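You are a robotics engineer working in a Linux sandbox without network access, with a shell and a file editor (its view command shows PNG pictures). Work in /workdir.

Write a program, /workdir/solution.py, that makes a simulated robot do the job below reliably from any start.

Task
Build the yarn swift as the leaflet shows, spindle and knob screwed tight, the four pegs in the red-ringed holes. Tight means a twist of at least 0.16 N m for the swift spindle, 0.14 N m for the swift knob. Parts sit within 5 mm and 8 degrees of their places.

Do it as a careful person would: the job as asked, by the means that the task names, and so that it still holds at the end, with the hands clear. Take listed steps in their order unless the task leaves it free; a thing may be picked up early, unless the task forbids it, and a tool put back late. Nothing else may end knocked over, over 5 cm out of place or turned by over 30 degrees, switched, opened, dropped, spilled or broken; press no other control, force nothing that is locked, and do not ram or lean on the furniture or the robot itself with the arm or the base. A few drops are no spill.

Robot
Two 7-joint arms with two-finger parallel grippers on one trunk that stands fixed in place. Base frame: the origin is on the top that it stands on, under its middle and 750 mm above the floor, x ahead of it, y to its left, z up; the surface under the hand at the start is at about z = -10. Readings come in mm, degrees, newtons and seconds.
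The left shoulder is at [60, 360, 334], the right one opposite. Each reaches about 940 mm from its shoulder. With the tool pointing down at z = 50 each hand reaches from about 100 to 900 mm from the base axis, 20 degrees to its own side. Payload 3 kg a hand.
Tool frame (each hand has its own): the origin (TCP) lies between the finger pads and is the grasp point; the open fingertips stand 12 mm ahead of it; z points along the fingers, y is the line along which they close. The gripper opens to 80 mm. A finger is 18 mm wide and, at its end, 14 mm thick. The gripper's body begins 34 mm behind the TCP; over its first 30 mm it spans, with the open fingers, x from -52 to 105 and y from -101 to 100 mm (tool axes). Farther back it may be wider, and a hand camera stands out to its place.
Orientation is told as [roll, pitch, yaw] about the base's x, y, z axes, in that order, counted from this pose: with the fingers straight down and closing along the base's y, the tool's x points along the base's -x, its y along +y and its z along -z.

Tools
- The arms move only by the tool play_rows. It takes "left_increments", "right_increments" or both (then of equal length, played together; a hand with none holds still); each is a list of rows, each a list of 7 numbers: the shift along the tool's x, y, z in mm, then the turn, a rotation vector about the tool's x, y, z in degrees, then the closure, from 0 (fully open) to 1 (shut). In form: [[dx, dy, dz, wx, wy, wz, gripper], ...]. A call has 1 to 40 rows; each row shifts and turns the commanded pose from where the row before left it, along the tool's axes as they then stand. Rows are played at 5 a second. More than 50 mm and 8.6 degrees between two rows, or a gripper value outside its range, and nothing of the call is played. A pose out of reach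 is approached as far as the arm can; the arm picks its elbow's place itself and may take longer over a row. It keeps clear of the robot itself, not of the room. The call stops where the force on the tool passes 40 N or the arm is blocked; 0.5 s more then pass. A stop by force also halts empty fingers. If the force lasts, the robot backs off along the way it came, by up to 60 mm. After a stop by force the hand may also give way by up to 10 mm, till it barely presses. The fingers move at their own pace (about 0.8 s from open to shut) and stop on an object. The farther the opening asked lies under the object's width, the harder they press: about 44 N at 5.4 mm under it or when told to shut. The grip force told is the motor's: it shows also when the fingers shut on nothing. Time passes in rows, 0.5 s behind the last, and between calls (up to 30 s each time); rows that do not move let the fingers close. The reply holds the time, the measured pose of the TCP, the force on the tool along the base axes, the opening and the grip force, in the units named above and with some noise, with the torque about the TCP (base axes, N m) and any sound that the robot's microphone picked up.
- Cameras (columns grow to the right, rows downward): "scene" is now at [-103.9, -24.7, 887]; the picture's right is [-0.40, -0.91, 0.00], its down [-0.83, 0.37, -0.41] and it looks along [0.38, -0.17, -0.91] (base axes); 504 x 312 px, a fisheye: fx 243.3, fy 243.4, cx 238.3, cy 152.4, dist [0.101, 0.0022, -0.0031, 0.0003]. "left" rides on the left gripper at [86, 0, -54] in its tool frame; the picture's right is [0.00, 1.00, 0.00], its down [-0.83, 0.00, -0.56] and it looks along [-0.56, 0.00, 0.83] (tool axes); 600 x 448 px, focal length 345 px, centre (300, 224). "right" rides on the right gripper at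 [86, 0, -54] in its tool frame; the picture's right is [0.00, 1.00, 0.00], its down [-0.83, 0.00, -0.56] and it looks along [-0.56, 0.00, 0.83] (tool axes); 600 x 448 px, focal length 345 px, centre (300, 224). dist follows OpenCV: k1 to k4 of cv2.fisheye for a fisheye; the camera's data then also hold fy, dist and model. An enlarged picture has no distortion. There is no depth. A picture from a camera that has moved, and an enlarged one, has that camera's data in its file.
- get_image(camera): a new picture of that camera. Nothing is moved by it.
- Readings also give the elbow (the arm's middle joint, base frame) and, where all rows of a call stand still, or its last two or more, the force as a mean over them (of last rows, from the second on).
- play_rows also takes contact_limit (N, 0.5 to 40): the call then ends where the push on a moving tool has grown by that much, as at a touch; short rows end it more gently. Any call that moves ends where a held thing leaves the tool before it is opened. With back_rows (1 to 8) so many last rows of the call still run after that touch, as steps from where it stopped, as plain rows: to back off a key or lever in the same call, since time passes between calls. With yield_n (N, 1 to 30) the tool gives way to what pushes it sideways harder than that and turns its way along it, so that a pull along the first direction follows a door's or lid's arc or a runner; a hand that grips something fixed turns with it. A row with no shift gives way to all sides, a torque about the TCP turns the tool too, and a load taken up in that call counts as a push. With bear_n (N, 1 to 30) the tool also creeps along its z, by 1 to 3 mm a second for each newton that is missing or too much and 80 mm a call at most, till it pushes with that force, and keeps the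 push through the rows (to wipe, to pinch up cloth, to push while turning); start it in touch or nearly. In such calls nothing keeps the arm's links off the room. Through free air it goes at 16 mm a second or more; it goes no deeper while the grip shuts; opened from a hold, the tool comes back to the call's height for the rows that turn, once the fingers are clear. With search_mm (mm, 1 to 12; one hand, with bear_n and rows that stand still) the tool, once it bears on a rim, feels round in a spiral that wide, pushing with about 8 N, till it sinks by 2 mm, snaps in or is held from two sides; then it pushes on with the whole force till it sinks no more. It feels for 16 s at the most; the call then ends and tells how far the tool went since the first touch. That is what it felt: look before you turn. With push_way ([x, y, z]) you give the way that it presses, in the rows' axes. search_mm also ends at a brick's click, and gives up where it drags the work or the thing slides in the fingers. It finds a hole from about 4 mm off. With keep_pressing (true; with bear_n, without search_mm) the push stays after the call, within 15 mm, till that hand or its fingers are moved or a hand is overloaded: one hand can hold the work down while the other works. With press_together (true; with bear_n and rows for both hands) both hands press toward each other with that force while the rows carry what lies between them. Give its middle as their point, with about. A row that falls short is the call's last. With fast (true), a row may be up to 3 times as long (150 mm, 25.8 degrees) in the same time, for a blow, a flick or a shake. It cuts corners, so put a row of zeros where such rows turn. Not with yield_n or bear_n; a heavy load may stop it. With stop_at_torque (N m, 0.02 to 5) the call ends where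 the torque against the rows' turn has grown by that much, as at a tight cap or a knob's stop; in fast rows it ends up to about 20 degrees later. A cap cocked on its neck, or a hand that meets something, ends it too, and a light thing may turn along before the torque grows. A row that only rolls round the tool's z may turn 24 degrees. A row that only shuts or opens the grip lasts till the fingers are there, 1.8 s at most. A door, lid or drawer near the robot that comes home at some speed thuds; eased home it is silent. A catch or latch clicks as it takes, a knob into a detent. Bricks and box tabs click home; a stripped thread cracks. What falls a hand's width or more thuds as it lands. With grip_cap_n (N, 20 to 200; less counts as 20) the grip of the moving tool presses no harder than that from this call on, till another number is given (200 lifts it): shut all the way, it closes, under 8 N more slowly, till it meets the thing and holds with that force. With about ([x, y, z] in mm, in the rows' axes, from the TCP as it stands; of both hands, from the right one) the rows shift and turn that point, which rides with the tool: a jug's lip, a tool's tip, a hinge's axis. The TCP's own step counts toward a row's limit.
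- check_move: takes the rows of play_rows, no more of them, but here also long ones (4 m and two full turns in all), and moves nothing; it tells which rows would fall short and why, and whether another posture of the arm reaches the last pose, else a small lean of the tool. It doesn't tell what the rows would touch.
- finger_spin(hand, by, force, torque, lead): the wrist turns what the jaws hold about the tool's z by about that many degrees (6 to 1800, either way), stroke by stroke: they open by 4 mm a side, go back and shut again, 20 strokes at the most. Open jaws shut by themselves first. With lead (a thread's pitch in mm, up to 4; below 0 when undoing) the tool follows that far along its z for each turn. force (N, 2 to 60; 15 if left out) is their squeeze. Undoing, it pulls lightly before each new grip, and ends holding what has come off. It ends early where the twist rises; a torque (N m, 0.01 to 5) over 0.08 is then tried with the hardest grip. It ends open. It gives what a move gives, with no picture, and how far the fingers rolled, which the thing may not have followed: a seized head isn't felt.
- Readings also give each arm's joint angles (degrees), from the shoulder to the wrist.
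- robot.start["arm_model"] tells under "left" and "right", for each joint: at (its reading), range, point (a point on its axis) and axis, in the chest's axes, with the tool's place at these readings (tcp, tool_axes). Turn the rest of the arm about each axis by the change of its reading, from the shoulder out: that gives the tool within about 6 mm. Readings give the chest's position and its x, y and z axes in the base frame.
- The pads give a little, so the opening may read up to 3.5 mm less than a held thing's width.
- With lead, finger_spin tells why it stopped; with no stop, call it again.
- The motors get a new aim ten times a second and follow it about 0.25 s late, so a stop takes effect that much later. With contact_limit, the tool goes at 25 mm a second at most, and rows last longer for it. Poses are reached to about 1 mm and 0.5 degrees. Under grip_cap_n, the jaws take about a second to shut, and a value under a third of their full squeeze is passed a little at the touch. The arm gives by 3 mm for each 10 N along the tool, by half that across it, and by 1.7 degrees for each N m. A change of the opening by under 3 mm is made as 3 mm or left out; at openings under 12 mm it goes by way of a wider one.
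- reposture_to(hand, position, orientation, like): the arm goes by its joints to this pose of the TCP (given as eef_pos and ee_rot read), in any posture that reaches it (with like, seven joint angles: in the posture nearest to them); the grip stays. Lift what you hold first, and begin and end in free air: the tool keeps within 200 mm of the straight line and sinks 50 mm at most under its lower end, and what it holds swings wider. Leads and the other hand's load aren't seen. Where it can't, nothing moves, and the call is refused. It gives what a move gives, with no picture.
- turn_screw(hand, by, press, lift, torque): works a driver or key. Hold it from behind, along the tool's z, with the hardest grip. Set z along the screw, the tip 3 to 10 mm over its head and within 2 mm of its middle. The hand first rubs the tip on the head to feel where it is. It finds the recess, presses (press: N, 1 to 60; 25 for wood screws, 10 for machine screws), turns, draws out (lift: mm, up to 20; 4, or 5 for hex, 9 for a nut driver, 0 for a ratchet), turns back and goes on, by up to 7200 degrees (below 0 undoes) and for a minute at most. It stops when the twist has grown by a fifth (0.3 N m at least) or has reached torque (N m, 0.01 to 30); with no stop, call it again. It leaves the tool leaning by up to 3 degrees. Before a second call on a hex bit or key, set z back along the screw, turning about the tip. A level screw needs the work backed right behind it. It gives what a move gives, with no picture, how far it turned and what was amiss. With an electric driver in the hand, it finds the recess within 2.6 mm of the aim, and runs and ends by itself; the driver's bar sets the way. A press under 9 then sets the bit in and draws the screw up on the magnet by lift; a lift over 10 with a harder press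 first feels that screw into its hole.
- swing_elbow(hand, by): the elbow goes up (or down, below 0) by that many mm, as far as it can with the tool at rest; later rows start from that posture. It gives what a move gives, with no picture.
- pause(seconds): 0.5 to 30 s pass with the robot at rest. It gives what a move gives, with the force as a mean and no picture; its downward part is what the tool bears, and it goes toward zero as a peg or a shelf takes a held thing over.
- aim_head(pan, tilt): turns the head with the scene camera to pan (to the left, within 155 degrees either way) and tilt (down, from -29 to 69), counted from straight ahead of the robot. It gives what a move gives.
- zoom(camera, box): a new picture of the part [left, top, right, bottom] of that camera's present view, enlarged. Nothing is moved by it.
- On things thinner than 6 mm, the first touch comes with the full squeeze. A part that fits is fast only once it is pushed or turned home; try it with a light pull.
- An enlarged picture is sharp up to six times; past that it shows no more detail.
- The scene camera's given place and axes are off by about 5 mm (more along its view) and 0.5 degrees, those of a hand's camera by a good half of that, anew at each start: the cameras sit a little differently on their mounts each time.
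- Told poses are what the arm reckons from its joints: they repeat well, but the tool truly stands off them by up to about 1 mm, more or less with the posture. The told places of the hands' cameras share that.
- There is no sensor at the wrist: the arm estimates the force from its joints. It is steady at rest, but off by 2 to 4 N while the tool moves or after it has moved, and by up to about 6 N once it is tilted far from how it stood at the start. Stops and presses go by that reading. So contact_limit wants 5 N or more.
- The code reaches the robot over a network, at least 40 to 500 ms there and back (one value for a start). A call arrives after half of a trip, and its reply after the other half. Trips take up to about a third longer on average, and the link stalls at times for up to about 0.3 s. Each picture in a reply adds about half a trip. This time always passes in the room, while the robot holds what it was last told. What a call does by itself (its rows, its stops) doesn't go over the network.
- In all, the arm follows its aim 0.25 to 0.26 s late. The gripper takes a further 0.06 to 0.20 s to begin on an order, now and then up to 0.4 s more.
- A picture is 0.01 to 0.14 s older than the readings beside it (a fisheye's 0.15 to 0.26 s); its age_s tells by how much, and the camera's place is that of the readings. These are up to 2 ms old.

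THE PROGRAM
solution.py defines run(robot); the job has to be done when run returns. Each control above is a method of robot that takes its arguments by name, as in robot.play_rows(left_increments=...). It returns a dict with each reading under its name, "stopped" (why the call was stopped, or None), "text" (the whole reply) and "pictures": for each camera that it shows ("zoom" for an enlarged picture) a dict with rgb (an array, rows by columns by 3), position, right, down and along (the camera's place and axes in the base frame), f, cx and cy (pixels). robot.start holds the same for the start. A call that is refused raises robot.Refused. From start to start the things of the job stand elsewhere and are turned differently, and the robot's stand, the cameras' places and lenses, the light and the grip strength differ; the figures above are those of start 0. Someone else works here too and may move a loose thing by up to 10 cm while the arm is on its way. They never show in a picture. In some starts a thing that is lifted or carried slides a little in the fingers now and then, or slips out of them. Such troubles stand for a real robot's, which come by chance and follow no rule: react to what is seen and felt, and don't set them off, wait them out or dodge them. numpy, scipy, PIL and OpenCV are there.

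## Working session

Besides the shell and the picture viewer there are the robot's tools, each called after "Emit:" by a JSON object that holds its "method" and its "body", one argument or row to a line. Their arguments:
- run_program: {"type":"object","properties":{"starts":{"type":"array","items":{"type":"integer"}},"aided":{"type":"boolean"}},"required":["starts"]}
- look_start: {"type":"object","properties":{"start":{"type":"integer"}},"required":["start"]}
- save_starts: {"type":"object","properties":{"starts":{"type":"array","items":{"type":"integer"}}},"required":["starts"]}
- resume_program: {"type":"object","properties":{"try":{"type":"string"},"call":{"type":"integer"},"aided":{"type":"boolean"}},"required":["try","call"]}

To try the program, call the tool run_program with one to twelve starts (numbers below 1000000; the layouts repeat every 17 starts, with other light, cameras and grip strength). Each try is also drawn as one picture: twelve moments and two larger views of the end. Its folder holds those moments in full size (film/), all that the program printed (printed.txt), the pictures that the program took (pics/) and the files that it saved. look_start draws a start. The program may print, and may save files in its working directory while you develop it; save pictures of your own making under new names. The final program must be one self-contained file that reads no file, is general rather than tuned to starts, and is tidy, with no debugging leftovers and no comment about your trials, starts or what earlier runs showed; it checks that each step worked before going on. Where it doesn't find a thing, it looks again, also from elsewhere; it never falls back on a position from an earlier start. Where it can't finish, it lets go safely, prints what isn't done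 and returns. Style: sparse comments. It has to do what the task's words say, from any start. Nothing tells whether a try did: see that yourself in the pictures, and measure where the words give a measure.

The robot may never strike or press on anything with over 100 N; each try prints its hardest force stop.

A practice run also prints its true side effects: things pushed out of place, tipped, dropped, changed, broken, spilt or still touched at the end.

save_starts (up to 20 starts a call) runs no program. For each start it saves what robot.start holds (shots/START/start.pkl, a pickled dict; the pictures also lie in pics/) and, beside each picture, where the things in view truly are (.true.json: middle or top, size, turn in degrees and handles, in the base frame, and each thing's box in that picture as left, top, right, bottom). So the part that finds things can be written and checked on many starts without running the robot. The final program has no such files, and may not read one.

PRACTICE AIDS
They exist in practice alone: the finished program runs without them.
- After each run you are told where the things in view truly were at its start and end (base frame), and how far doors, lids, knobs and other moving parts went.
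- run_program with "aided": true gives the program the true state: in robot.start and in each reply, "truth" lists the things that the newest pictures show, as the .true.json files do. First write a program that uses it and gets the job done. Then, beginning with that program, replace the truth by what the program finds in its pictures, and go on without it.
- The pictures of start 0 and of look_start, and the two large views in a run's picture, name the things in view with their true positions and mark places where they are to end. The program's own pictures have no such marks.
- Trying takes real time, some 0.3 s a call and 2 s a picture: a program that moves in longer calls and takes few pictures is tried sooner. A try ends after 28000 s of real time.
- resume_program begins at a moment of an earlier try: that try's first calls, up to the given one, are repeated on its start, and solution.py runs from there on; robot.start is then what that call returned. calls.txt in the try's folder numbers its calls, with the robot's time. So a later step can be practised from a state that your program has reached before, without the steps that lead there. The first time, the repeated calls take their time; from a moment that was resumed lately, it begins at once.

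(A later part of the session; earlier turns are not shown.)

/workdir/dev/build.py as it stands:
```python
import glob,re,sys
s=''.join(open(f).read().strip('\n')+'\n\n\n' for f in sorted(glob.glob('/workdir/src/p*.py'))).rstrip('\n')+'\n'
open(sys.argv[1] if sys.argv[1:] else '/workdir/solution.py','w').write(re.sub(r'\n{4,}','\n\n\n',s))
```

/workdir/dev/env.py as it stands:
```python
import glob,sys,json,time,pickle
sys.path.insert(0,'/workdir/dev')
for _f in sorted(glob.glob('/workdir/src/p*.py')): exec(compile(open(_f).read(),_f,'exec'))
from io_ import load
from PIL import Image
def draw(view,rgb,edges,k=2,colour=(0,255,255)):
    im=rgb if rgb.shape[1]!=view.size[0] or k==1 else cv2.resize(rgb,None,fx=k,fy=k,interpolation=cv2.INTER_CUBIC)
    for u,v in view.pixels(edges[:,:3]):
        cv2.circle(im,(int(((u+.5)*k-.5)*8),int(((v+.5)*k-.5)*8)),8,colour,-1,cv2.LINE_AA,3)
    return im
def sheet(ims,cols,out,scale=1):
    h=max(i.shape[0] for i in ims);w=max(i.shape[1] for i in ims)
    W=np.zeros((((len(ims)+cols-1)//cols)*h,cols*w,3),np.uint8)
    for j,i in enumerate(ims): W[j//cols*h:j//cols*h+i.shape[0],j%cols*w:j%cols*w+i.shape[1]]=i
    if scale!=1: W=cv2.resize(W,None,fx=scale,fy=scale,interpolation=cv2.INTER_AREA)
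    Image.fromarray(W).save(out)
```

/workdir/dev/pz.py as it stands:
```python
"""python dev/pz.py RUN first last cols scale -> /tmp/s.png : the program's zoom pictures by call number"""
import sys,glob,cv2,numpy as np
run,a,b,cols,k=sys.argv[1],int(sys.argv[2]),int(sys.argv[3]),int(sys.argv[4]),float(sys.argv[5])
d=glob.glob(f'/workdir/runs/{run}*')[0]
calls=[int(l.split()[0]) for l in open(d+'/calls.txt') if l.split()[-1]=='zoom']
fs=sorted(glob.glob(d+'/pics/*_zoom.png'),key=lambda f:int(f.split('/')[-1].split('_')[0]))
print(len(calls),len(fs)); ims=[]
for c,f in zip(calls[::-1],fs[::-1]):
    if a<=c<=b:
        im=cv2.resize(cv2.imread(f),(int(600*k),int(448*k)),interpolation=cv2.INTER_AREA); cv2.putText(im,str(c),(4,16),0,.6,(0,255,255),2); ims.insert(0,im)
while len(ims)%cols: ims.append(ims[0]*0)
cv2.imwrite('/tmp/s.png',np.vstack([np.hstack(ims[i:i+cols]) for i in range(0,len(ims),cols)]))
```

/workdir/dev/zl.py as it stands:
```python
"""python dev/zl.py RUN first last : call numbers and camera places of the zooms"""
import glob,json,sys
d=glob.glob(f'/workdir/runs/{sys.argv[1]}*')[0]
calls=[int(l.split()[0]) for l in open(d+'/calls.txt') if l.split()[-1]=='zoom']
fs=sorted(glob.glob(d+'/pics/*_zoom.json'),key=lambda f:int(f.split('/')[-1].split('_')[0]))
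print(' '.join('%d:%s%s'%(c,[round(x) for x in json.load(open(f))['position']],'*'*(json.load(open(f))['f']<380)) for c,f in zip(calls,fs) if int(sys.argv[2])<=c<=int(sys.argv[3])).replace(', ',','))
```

View /tmp/s.png

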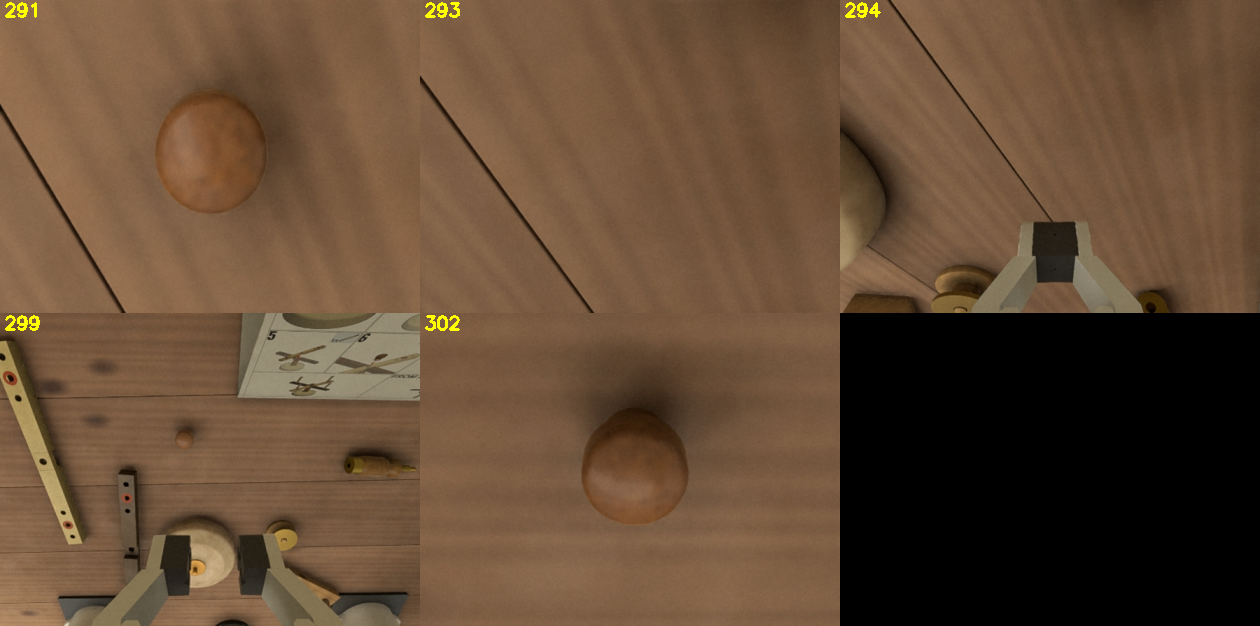

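```bash
cd /workdir && python -B dev/build.py && awk 'length>120' solution.py && python -B -c "import solution" && cp solution.py dev/solution_092.py && wc -l solution.py && grep -n "open(\|/workdir\|pickle\|import " solution.py | grep -v "arm.open\|taker.open\|def open" ; python -m pyflakes solution.py 2>&1 | head
```

```text
2055 solution.py
7:import itertools
8:from collections import namedtuple
9:from contextlib import suppress
11:import cv2
12:import numpy as np
13:from numpy.linalg import inv, norm
14:from scipy.sparse.csgraph import dijkstra
15:from scipy.spatial import cKDTree
16:from scipy.spatial.transform import Rotation
python3.13: No module named pyflakes
```

Emit:
{"method": "run_program", "body": {
  "starts": [306,307,308,309,310,311]
}}

```text
start 306: the program ran to its end; ended at 1231 s after 633 calls; force stops 0; side effects: none; picture: runs/092_start306/film.png
truly, at the start (base frame, mm): limestone swift foot middle [281.0, -1.0, 27.0], turned 4.0 degrees; brass washer middle [466.0, -21.0, 18.0], turned -75.0 degrees; dark swift arm middle [333.0, 203.0, 2.0], turned 3.0 degrees; pale swift arm middle [383.0, 384.0, 2.0], turned 3.0 degrees; skein peg middle [278.0, -253.0, 57.0], turned -102.0 degrees; skein peg middle [267.0, -305.0, 57.0], turned -102.0 degrees; skein peg middle [255.0, -357.0, 57.0], turned -102.0 degrees; swift spindle middle [38.0, -211.0, 9.0], turned 63.0 degrees; swift knob middle [448.0, -295.0, 9.0], turned 8.0 degrees; washer block middle [466.0, -21.0, 7.0], turned -75.0 degrees; leaflet middle [663.0, -336.0, 127.0], turned -100.0 degrees; peg block middle [261.0, -331.0, 1.0], turned -102.0 degrees
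truly, at the end (base frame, mm): limestone swift foot middle [281.0, -1.0, 27.0], turned 4.0 degrees; brass washer middle [281.0, -1.0, 142.0], turned -135.0 degrees; dark swift arm middle [281.0, 0.0, 156.0], turned -134.0 degrees; pale swift arm middle [281.0, 0.0, 156.0], turned 135.0 degrees; skein peg middle [383.0, 104.0, 213.0], turned -90.0 degrees; skein peg middle [176.0, 103.0, 212.0], turned -58.0 degrees; skein peg middle [177.0, -105.0, 212.0], turned -90.0 degrees; skein peg middle [386.0, -103.0, 212.0], turned -179.0 degrees; swift spindle middle [281.0, -1.0, 116.0], turned 133.0 degrees; swift knob middle [281.0, -1.0, 189.0], turned 21.0 degrees
Trying again: the spindle slid in the fingers.
The spindle is tight: it withstands 0.24 N m.
The knob is tight: it withstands 0.30 N m.
The swift is built.

start 307: the program ran to its end; ended at 951 s after 611 calls; force stops 0; side effects: none; picture: runs/092_start307/film.png
truly, at the start (base frame, mm): limestone swift foot middle [408.0, 264.0, 25.0], turned 91.0 degrees; brass washer middle [413.0, 108.0, 17.0], turned -70.0 degrees; dark swift arm middle [335.0, 427.0, 3.0], turned 13.0 degrees; pale swift arm middle [185.0, 520.0, 3.0], turned 0.0 degrees; skein peg middle [141.0, -7.0, 51.0], turned -86.0 degrees; skein peg middle [145.0, -53.0, 51.0], turned -86.0 degrees; skein peg middle [148.0, -100.0, 51.0], turned -86.0 degrees; skein peg middle [152.0, -146.0, 51.0], turned -86.0 degrees; swift spindle middle [387.0, -139.0, 10.0], turned 60.0 degrees; swift knob middle [234.0, 188.0, 10.0], turned 67.0 degrees; leaflet middle [658.0, 146.0, 119.0], turned -82.0 degrees
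truly, at the end (base frame, mm): limestone swift foot middle [408.0, 264.0, 25.0], turned 91.0 degrees; dark swift arm middle [408.0, 264.0, 138.0], turned -30.0 degrees; pale swift arm middle [408.0, 264.0, 138.0], turned 59.0 degrees; skein peg middle [298.0, 328.0, 188.0], turned 3.0 degrees; skein peg middle [473.0, 374.0, 187.0], turned 123.0 degrees; skein peg middle [519.0, 198.0, 187.0], turned 153.0 degrees; skein peg middle [343.0, 153.0, 187.0], turned 93.0 degrees; swift spindle middle [408.0, 264.0, 103.0], turned 64.0 degrees; swift knob middle [408.0, 264.0, 167.0], turned -45.0 degrees
Trying again: the spindle has moved.
The spindle is tight: it withstands 0.23 N m.
The knob is tight: it withstands 0.21 N m.
The swift is built.

start 308: the program ran to its end; ended at 1626 s after 813 calls; force stops 0; side effects: none; picture: runs/092_start308/film.png
truly, at the start (base frame, mm): limestone swift foot middle [361.0, 22.0, 30.0], turned 120.0 degrees; brass washer middle [178.0, -97.0, 21.0], turned -131.0 degrees; dark swift arm middle [410.0, 174.0, 6.0], turned -40.0 degrees; pale swift arm middle [428.0, 384.0, 6.0], turned 169.0 degrees; skein peg middle [69.0, -130.0, 58.0], turned -136.0 degrees; skein peg middle [34.0, -165.0, 58.0], turned -136.0 degrees; skein peg middle [-2.0, -200.0, 58.0], turned -136.0 degrees; skein peg middle [-37.0, -234.0, 58.0], turned -136.0 degrees; swift spindle middle [165.0, 43.0, 13.0], turned -135.0 degrees; swift knob middle [129.0, -208.0, 13.0], turned -165.0 degrees; leaflet middle [289.0, -412.0, 136.0], turned -123.0 degrees
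truly, at the end (base frame, mm): limestone swift foot middle [361.0, 22.0, 30.0], turned 120.0 degrees; brass washer middle [361.0, 21.0, 137.0], turned -105.0 degrees; dark swift arm middle [361.0, 22.0, 150.0], turned -104.0 degrees; pale swift arm middle [361.0, 22.0, 150.0], turned -14.0 degrees; skein peg middle [228.0, 54.0, 203.0], turned -179.0 degrees; skein peg middle [394.0, 156.0, 203.0], turned 1.0 degrees; skein peg middle [328.0, -112.0, 203.0], turned 121.0 degrees; skein peg middle [493.0, -11.0, 203.0], turned 91.0 degrees; swift spindle middle [361.0, 22.0, 113.0], turned 119.0 degrees; swift knob middle [361.0, 22.0, 181.0], turned -87.0 degrees
The spindle is tight: it withstands 0.32 N m.
Trying again: the pale arm slipped out.
The pale arm has left the left hand.
Trying again: the pale arm slipped out.
The pale arm has left the left hand.
Trying again: the right hand did not get through.
The pale arm has left the right hand.
The knob is tight: it withstands 0.39 N m.
The swift is built.

start 309: the program ran to its end; ended at 506 s after 340 calls; force stops 0; side effects: none; picture: runs/092_start309/film.png
truly, at the start (base frame, mm): limestone swift foot middle [357.0, 127.0, 28.0], turned 87.0 degrees; brass washer middle [272.0, -65.0, 20.0], turned -77.0 degrees; dark swift arm middle [319.0, 285.0, 6.0], turned -174.0 degrees; pale swift arm middle [368.0, 454.0, 6.0], turned 175.0 degrees; skein peg middle [90.0, -72.0, 54.0], turned -57.0 degrees; skein peg middle [116.0, -111.0, 54.0], turned -57.0 degrees; skein peg middle [141.0, -150.0, 54.0], turned -57.0 degrees; skein peg middle [167.0, -189.0, 54.0], turned -57.0 degrees; swift spindle middle [382.0, -141.0, 12.0], turned -79.0 degrees; swift knob middle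 [281.0, -147.0, 12.0], turned 67.0 degrees; leaflet middle [671.0, -177.0, 122.0], turned -104.0 degrees
truly, at the end (base frame, mm): 
The spindle is tight: it withstands 0.48 N m.
Trying again: the right arm was stopped on its way (stopped (right hand): the held thing left the tool; the commanded pose is now the measured one).
The washer has left the right hand.
Trying again: the washer cannot be reached.
Trying again: the washer cannot be reached.
Trying again: the washer cannot be reached.
Trying again: the washer cannot be reached.
Trying again: the washer cannot be reached.
Trying again: the washer cannot be taken.
Trying again: the washer cannot be reached.
Trying again: the washer cannot be reached.
Trying again: the washer cannot be reached.
Trying again: the washer cannot be reached.
Trying again: the washer cannot be reached.
Trying again: the washer cannot be taken.
Trying again: the washer cannot be reached.
Trying again: the washer cannot be reached.
Trying again: the washer cannot be reached.
Trying again: the washer cannot be reached.
Trying again: the washer cannot be reached.
Trying again: the washer cannot be taken.
Trying again: the washer cannot be reached.
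Stopped: the washer cannot be reached. Not fitted: washer, dark arm, pale arm, knob, peg, peg, peg, peg.

start 310: the program ran to its end; ended at 1155 s after 619 calls; force stops 0; side effects: none; picture: runs/092_start310/film.png
truly, at the start (base frame, mm): limestone swift foot middle [198.0, 162.0, 32.0], turned 159.0 degrees; brass washer middle [432.0, 9.0, 23.0], turned -58.0 degrees; dark swift arm middle [354.0, 406.0, 7.0], turned 173.0 degrees; pale swift arm middle [479.0, 548.0, 7.0], turned -177.0 degrees; skein peg middle [264.0, -20.0, 63.0], turned -85.0 degrees; skein peg middle [268.0, -74.0, 63.0], turned -85.0 degrees; skein peg middle [273.0, -128.0, 63.0], turned -85.0 degrees; skein peg middle [278.0, -182.0, 63.0], turned -85.0 degrees; swift spindle middle [405.0, -155.0, 14.0], turned -107.0 degrees; swift knob middle [188.0, -2.0, 14.0], turned -47.0 degrees; leaflet middle [688.0, -143.0, 126.0], turned -78.0 degrees; washer block middle [432.0, 9.0, 12.0], turned -58.0 degrees
truly, at the end (base frame, mm): limestone swift foot middle [198.0, 162.0, 32.0], turned 159.0 degrees; dark swift arm middle [198.0, 162.0, 164.0], turned 67.0 degrees; pale swift arm middle [198.0, 162.0, 164.0], turned 157.0 degrees; skein peg middle [258.0, 300.0, 222.0], turned -70.0 degrees; skein peg middle [61.0, 222.0, 222.0], turned 161.0 degrees; skein peg middle [139.0, 25.0, 221.0], turned 162.0 degrees; skein peg middle [335.0, 103.0, 221.0], turned -140.0 degrees; swift spindle middle [198.0, 162.0, 123.0], turned 12.0 degrees; swift knob middle [198.0, 162.0, 197.0], turned -91.0 degrees
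Trying again: the spindle has moved.
The spindle is tight: it withstands 0.23 N m.
The knob is tight: it withstands 0.31 N m.
The swift is built.

start 311: the program ran to its end; ended at 943 s after 606 calls; force stops 0; side effects: none; picture: runs/092_start311/film.png
truly, at the start (base frame, mm): limestone swift foot middle [386.0, 263.0, 30.0], turned -108.0 degrees; brass washer middle [450.0, 87.0, 21.0], turned -113.0 degrees; dark swift arm middle [333.0, 411.0, 5.0], turned 5.0 degrees; pale swift arm middle [383.0, 562.0, 5.0], turned 20.0 degrees; skein peg middle [160.0, 39.0, 59.0], turned -104.0 degrees; skein peg middle [147.0, -11.0, 59.0], turned -104.0 degrees; skein peg middle [135.0, -61.0, 59.0], turned -104.0 degrees; skein peg middle [122.0, -111.0, 59.0], turned -104.0 degrees; swift spindle middle [438.0, -66.0, 13.0], turned 91.0 degrees; swift knob middle [241.0, 193.0, 13.0], turned -5.0 degrees; leaflet middle [664.0, 66.0, 122.0], turned -79.0 degrees; washer block middle [450.0, 87.0, 11.0], turned -113.0 degrees
truly, at the end (base frame, mm): limestone swift foot middle [386.0, 263.0, 30.0], turned -108.0 degrees; dark swift arm middle [386.0, 264.0, 154.0], turned -120.0 degrees; pale swift arm middle [386.0, 264.0, 154.0], turned -30.0 degrees; skein peg middle [262.0, 334.0, 209.0], turned 165.0 degrees; skein peg middle [456.0, 386.0, 209.0], turned 45.0 degrees; skein peg middle [316.0, 142.0, 209.0], turned 16.0 degrees; skein peg middle [508.0, 194.0, 209.0], turned 159.0 degrees; swift spindle middle [386.0, 263.0, 116.0], turned 15.0 degrees; swift knob middle [386.0, 263.0, 186.0], turned 134.0 degrees
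The spindle is tight: it withstands 0.33 N m.
The knob is tight: it withstands 0.25 N m.
The swift is built.
```

View /workdir/runs/092_start309/film.png

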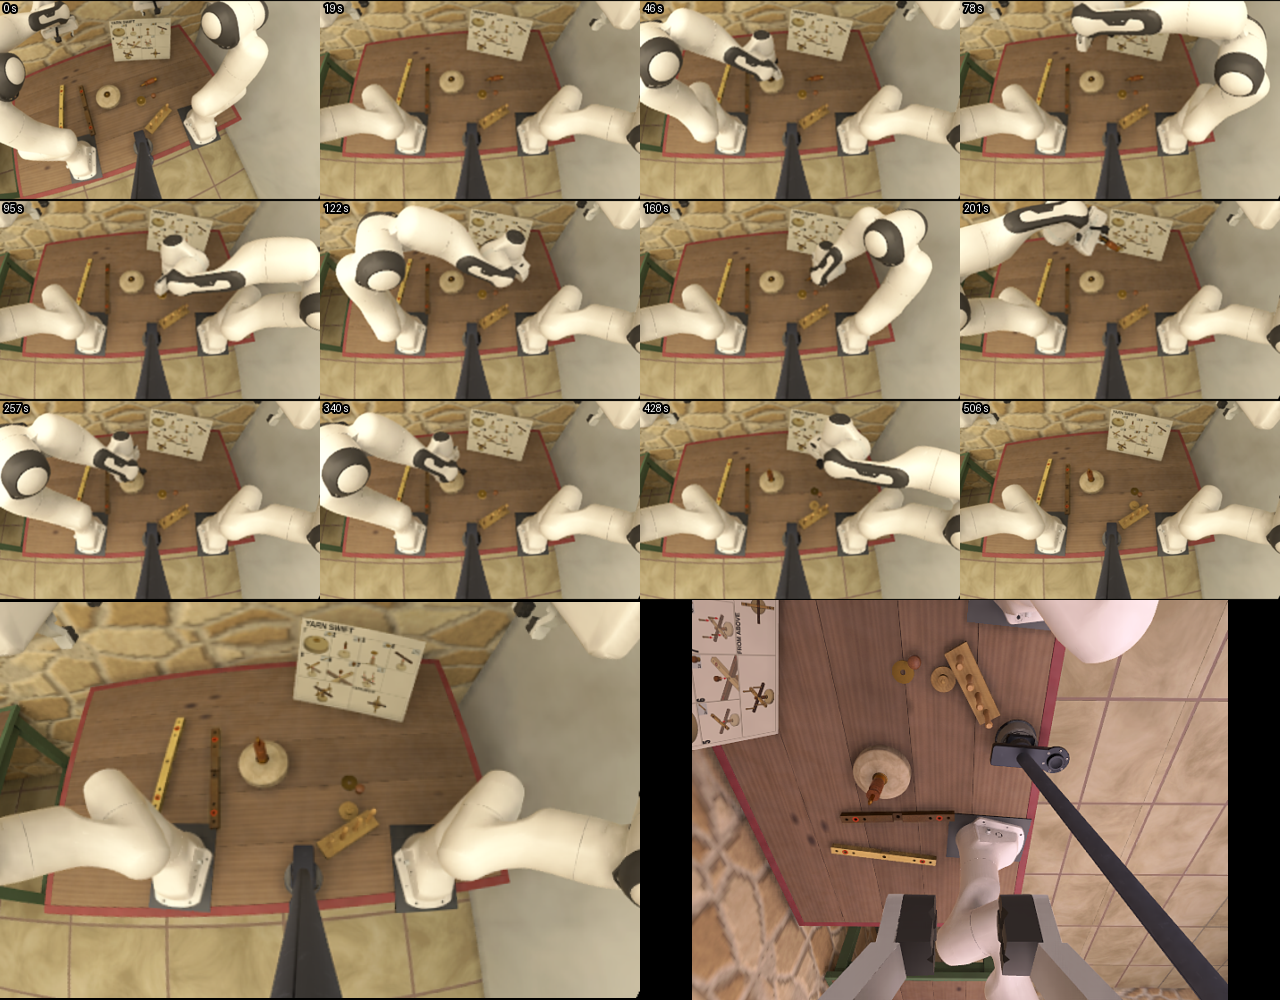

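```bash
cd /workdir && python -B dev/zl.py 092_start309 200 340; tail -n +225 runs/092_start309/calls.txt | awk '{printf "%s:%s ", $1, $4}'; cat dev/state228.py; cat dev/falltest.py
```

```text
201:[318,51,192] 210:[319,51,191] 219:[317,51,189] 228:[317,52,189] 237:[319,51,186] 246:[318,52,186] 269:[198,-24,251] 271:[198,-23,108] 281:[197,-22,250] 282:[197,-22,250] 283:[197,-22,250] 289:[203,-77,427]* 293:[388,-55,268] 297:[172,-270,426]* 305:[293,-225,280] 306:[293,-225,280]* 307:[293,-225,280] 310:[424,-269,426]* 317:[264,242,245] 318:[264,242,245]* 326:[290,-230,271] 327:[290,-230,271]* 328:[290,-230,271] 331:[424,-269,426]* 334:[293,-232,276] 335:[293,-232,276]* 336:[293,-232,276]
225:play_rows 226:play_rows 227:play_rows 228:zoom 229:play_rows 230:play_rows 231:play_rows 232:play_rows 233:play_rows 234:play_rows 235:play_rows 236:play_rows 237:zoom 238:play_rows 239:play_rows 240:play_rows 241:play_rows 242:play_rows 243:play_rows 244:play_rows 245:play_rows 246:zoom 247:play_rows 248:play_rows 249:play_rows 250:play_rows 251:play_rows 252:play_rows 253:play_rows 254:play_rows 255:play_rows 256:play_rows 257:play_rows 258:play_rows 259:play_rows 260:play_rows 261:play_rows 262:reposture_to 263:reposture_to 264:play_rows 265:reposture_to 266:reposture_to 267:reposture_to 268:play_rows 269:zoom 270:play_rows 271:zoom 272:play_rows 273:play_rows 274:play_rows 275:play_rows 276:play_rows 277:play_rows 278:play_rows 279:play_rows 280:play_rows 281:zoom 282:zoom 283:zoom 284:reposture_to 285:play_rows 286:play_rows 287:reposture_to 288:play_rows 289:zoom 290:reposture_to 291:reposture_to 292:play_rows 293:zoom 294:reposture_to 295:reposture_to 296:play_rows 297:zoom 298:reposture_to 299:reposture_to 300:play_rows 301:reposture_to 302:reposture_to 303:reposture_to 304:play_rows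 305:zoom 306:zoom 307:zoom 308:reposture_to 309:play_rows 310:zoom 311:reposture_to 312:reposture_to 313:play_rows 314:reposture_to 315:reposture_to 316:play_rows 317:zoom 318:zoom 319:reposture_to 320:reposture_to 321:play_rows 322:reposture_to 323:reposture_to 324:reposture_to 325:play_rows 326:zoom 327:zoom 328:zoom 329:reposture_to 330:play_rows 331:zoom 332:reposture_to 333:play_rows 334:zoom 335:zoom 336:zoom 337:reposture_to 338:reposture_to 339:reposture_to 340:play_rows """A saved state for resuming the unaided try 052_start228 at call 507, rebuilt from its pictures and the told truth."""
exec(open('/workdir/dev/env.py').read()); exec(open('/workdir/dev/aid.py').read())
import os
np.set_printoptions(precision=2,suppress=True,linewidth=200)
d='/workdir/runs/052_start228'
fs=sorted(glob.glob(d+'/pics/*_zoom.json'),key=lambda f:int(f.split('/')[-1].split('_')[0]))
def pic(f):
    p=json.load(open(f)); p['rgb']=np.array(Image.open(f[:-4]+'png').convert('RGB')); return p
Dead.start=dict(pickle.load(open('/workdir/shots/228/start.pkl','rb')))
job=Job(Dead()); feet=[]
for arm,i in zip(job.arms,(7,13)):
    V=[View(pic(f)) for f in fs[i:i+6]]
    for v in V: v.blockers=FIXTURES+place_solids(v.pose@inv(arm.mount),finger_solids(24.2))
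    foot=Thing('foot','foot',shift(171,53,-7),1.055)
    foot,arm.mount_error=adjust_mount(foot,[(v.pose@inv(arm.mount),v,far) for v,far in zip(V[1:],(1,1,0,0,None))],arm.mount[:3,3],24.2)
    print(foot.spot,foot.scale,foot.score); feet.append(foot)
job.table,job.scale=z0,s=np.mean([(f.spot[2],f.scale) for f in feet],0); job.floor=z0+140
foot.pose,foot.scale=shift(*foot.spot[:2],z0),s
job.built=[foot]; job.cross=165.
job.built+=[Thing(k,k,job.seat(k),s) for k in ORDER[:5]]
pegs=[Thing('peg','peg in block',shift(x,y,z0+5*s),s) for x,y in ((208,-204),(202,-256),(196,-308))]
held=Thing('peg','peg',shift(0,0,-2)@job.seat('peg'),s)
job.things=job.built+pegs+[held,Thing('leaflet','leaflet',shift(626,-53,z0)@spin(Z,-81)@shift(0,-91,0),.94)]
job.stands=place_solids(shift(440,65,z0+24*s),STANDS['washer on block'],s)+place_solids(shift(214,-151,z0+5*s),STANDS['peg in block'],s)
job.top=state_at('050_start194',100)['plain']['top']; job.walls=place_solids(job.top,WALLS)
a=job.arms[0]; a.grip=grips(held)[0]; a.closure=1-35.3/80; a.trail=[np.array([30.,89.7,351.3]),np.array([30.1,89,296])]
os.makedirs(d+'/s',exist_ok=True); pickle.dump(snapshot(job),open(d+'/s/0507.pkl','wb'))
"""Offline: can a part that has fallen anywhere be brought to its seat? Kinematics only, no vision."""
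__name__='x'; exec(open('/workdir/dev/plantest.py').read())
import os
np.set_printoptions(precision=0,suppress=True,linewidth=200)
STEPS=[]
def fake(job):
    job.readings=dict(job.readings)
    def put(arm,q):
        T=arm.linkage.chain(q)[2][0]; R=job.readings; n=arm.name
        R[n+'_joint angles']=list(q); R[n+'_eef_pos']=list(T[:3,3]); R[n+'_ee_rot']=list(Rotation.from_matrix((T@DOWN)[:3,:3]).as_euler('xyz',degrees=True))
    def call(name,**k):
        for arm in job.arms:
            if name=='reposture_to' and k['hand']==arm.name: put(arm,np.array(k['like']))
            rows=k.get(arm.name+'_increments')
            if rows:
                T,q=arm.tool,arm.joints[None]
                for r in rows:
                    if any(r[:6]): T=T@shift(r[:3])@spin(r[3:6]); q=arm.linkage.follow(q,T)[0]
                put(arm,q[0]); job.readings[arm.name+'_finger_gap']=80*(1-arm.closure) if arm.closure<1 else getattr(arm,'width',0)*('grip_cap_n' in k or bool(arm.load))
            if arm.load: arm.load.pose=arm.tool@arm.hold
        return {'stopped':None}
    job.call=call
    for a in job.arms: put(a,REST); a.trail=[]; a.barred=[]; a.load=None; a.closure=0.; job.readings[a.name+'_finger_gap']=80
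Job.track=lambda s,a,t:True
Job.find_swift=lambda s,a:(a.retreat(),STEPS.append("turn%.0f"%s.cross))
Job.forget=lambda s,t:(STEPS.append('SHOVED'),setattr(t,'misses',0),setattr(s,'setbacks',s.setbacks-2))
Job.inspect=lambda s,a,v=None:True
_c=Job.close_on
def _close(s,a,t,g): a.width=g.width; _c(s,a,t,g); STEPS.append('%s%d'%(a.name[0].upper(),[np.allclose(g.pose,h.pose) for h in grips(t)].index(True)))
Job.close_on=_close
_s=Job.set_down
def _sd(s,a,seat): STEPS.append('down'); _s(s,a,seat)
Job.set_down=_sd
class Done(Exception): pass
def _ins(s,t,o): o.arm.visit(o.posture); raise Done
Job.insert=_ins
CROSS={}
def stage(n,index):
    j=world(n,Job); fake(j)
    for i,kind in enumerate(ORDER[:index+1]):
        if kind=='dark arm':
            f=f'/tmp/cross{n}.json'
            if not os.path.exists(f): j.choose_cross(); json.dump(j.cross,open(f,'w'))
            j.cross=json.load(open(f)); j.choose_cross=lambda:True
        t=j.loose(kind)[0]
        j.leave_stand(t)
        if i==index: return j,t
        t.pose=j.seat(kind); j.built.append(t)
        if kind=='peg': j.holes.pop(0)
def fallen(j,t,home,dice,far):
    rests=[T for form,T,_,_ in RESTS[t.kind] if form==t.kind]
    rests={'peg':rests[:1],'spindle':rests[:1],'knob':rests[1:]*2+rests[:1],'washer':rests[:1]}.get(t.kind,rests[:1]*2+rests)
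    for _ in range(500):
        T=scaled(rests[dice.integers(len(rests))],j.scale)
        p=home[0]+(j.seat(t.kind)[:3,3]-home[0])*dice.random()*far+dice.normal(0,45,3)
        t.pose=spin(Z,home[1]+dice.normal(0,20) if t.is_bar else dice.uniform(0,360))@T
        t.pose=shift(*(p-t.middle)[:2],j.table)@t.pose
        b=t.balls()[:,3]
        if j.on_table(t.spine,20).all() and (solid_distance(t.spine,j.solids([t]))>b).all(): return True
def attempt(j,t):
    fake(j); STEPS.clear(); j.setbacks=0; t.misses=0
    if t not in j.things: j.things.append(t)
    loose=j.loose; j.loose=lambda kind:[t] if kind==t.kind else loose(kind)
    try:
        while j.setbacks<5:
            try: j.add(t.kind)
            except Done: return True
            except Setback as e: j.setbacks+=1; STEPS.append(str(e)[-14:].replace(' ','_')) if not STEPS or STEPS[-1]!=str(e)[-14:].replace(' ','_') else 0; j.recover()
    finally: del j.loose
def case(n,index,k):
    j,t=stage(n,index if index<5 else 8); dice=np.random.default_rng([n,index,k])
    if 5<=index<8: t.pose=world(n).every('peg')[index-5].pose
    return (j,t) if fallen(j,t,(t.middle,heading(t.pose[:3,0])),dice,k%2) else (None,None)
def plan_view(j,t,label):
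    g=np.mgrid[260:-260:-2,260:-260:-2].transpose(1,2,0)+t.middle[:2]; im=np.full(g.shape[:2]+(3,),255,np.uint8)
    P=lambda z:np.dstack([g,np.full(g.shape[:2],j.table+z)])
    im[~j.on_table(P(0))]=(230,230,255)
    im[solid_distance(P(60),KEEP_OUT[1])<0]=(255,235,200)
    for z,c in ((3,(190,190,190)),(15,(170,170,170)),(45,(130,130,130)),(100,(70,70,70))): im[solid_distance(P(z),j.solids([t]))<0]=c
    m=solid_distance(P(156*j.scale),j.solids([t]))<0; im[m]=im[m]//2+np.uint8([0,40,127])
    im[solid_distance(P(t.middle[2]-j.table),t.solids())<0]=(255,0,0)
    cv2.putText(im,label,(3,14),0,.45,(0,120,0),1); im[0]=im[:,0]=0; return im
if sys.argv[1:] and sys.argv[1]=='show':
    L=[l.split() for l in sys.stdin]
    sheet([plan_view(*case(*map(int,l[1:4])),' '.join(l[1:4])) for l in L],6,'/tmp/s.png')
if sys.argv[1:] and sys.argv[1]=='all':
    for n in eval(sys.argv[2]):
        for index in eval(sys.argv[3]):
            for k in eval(sys.argv[4]):
                j,t=case(n,index,k)
                if j:
                    p=t.middle; t0=time.time(); ok=attempt(j,t)
                    print('ok  ' if ok else 'FAIL',n,index,k,t.kind,p[:2],*STEPS,'%.0fs'%(time.time()-t0),flush=True)
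```

```bash
cd /workdir && python -B dev/pz.py 092_start309 269 336 5 0.55
```

```text
78 78
```

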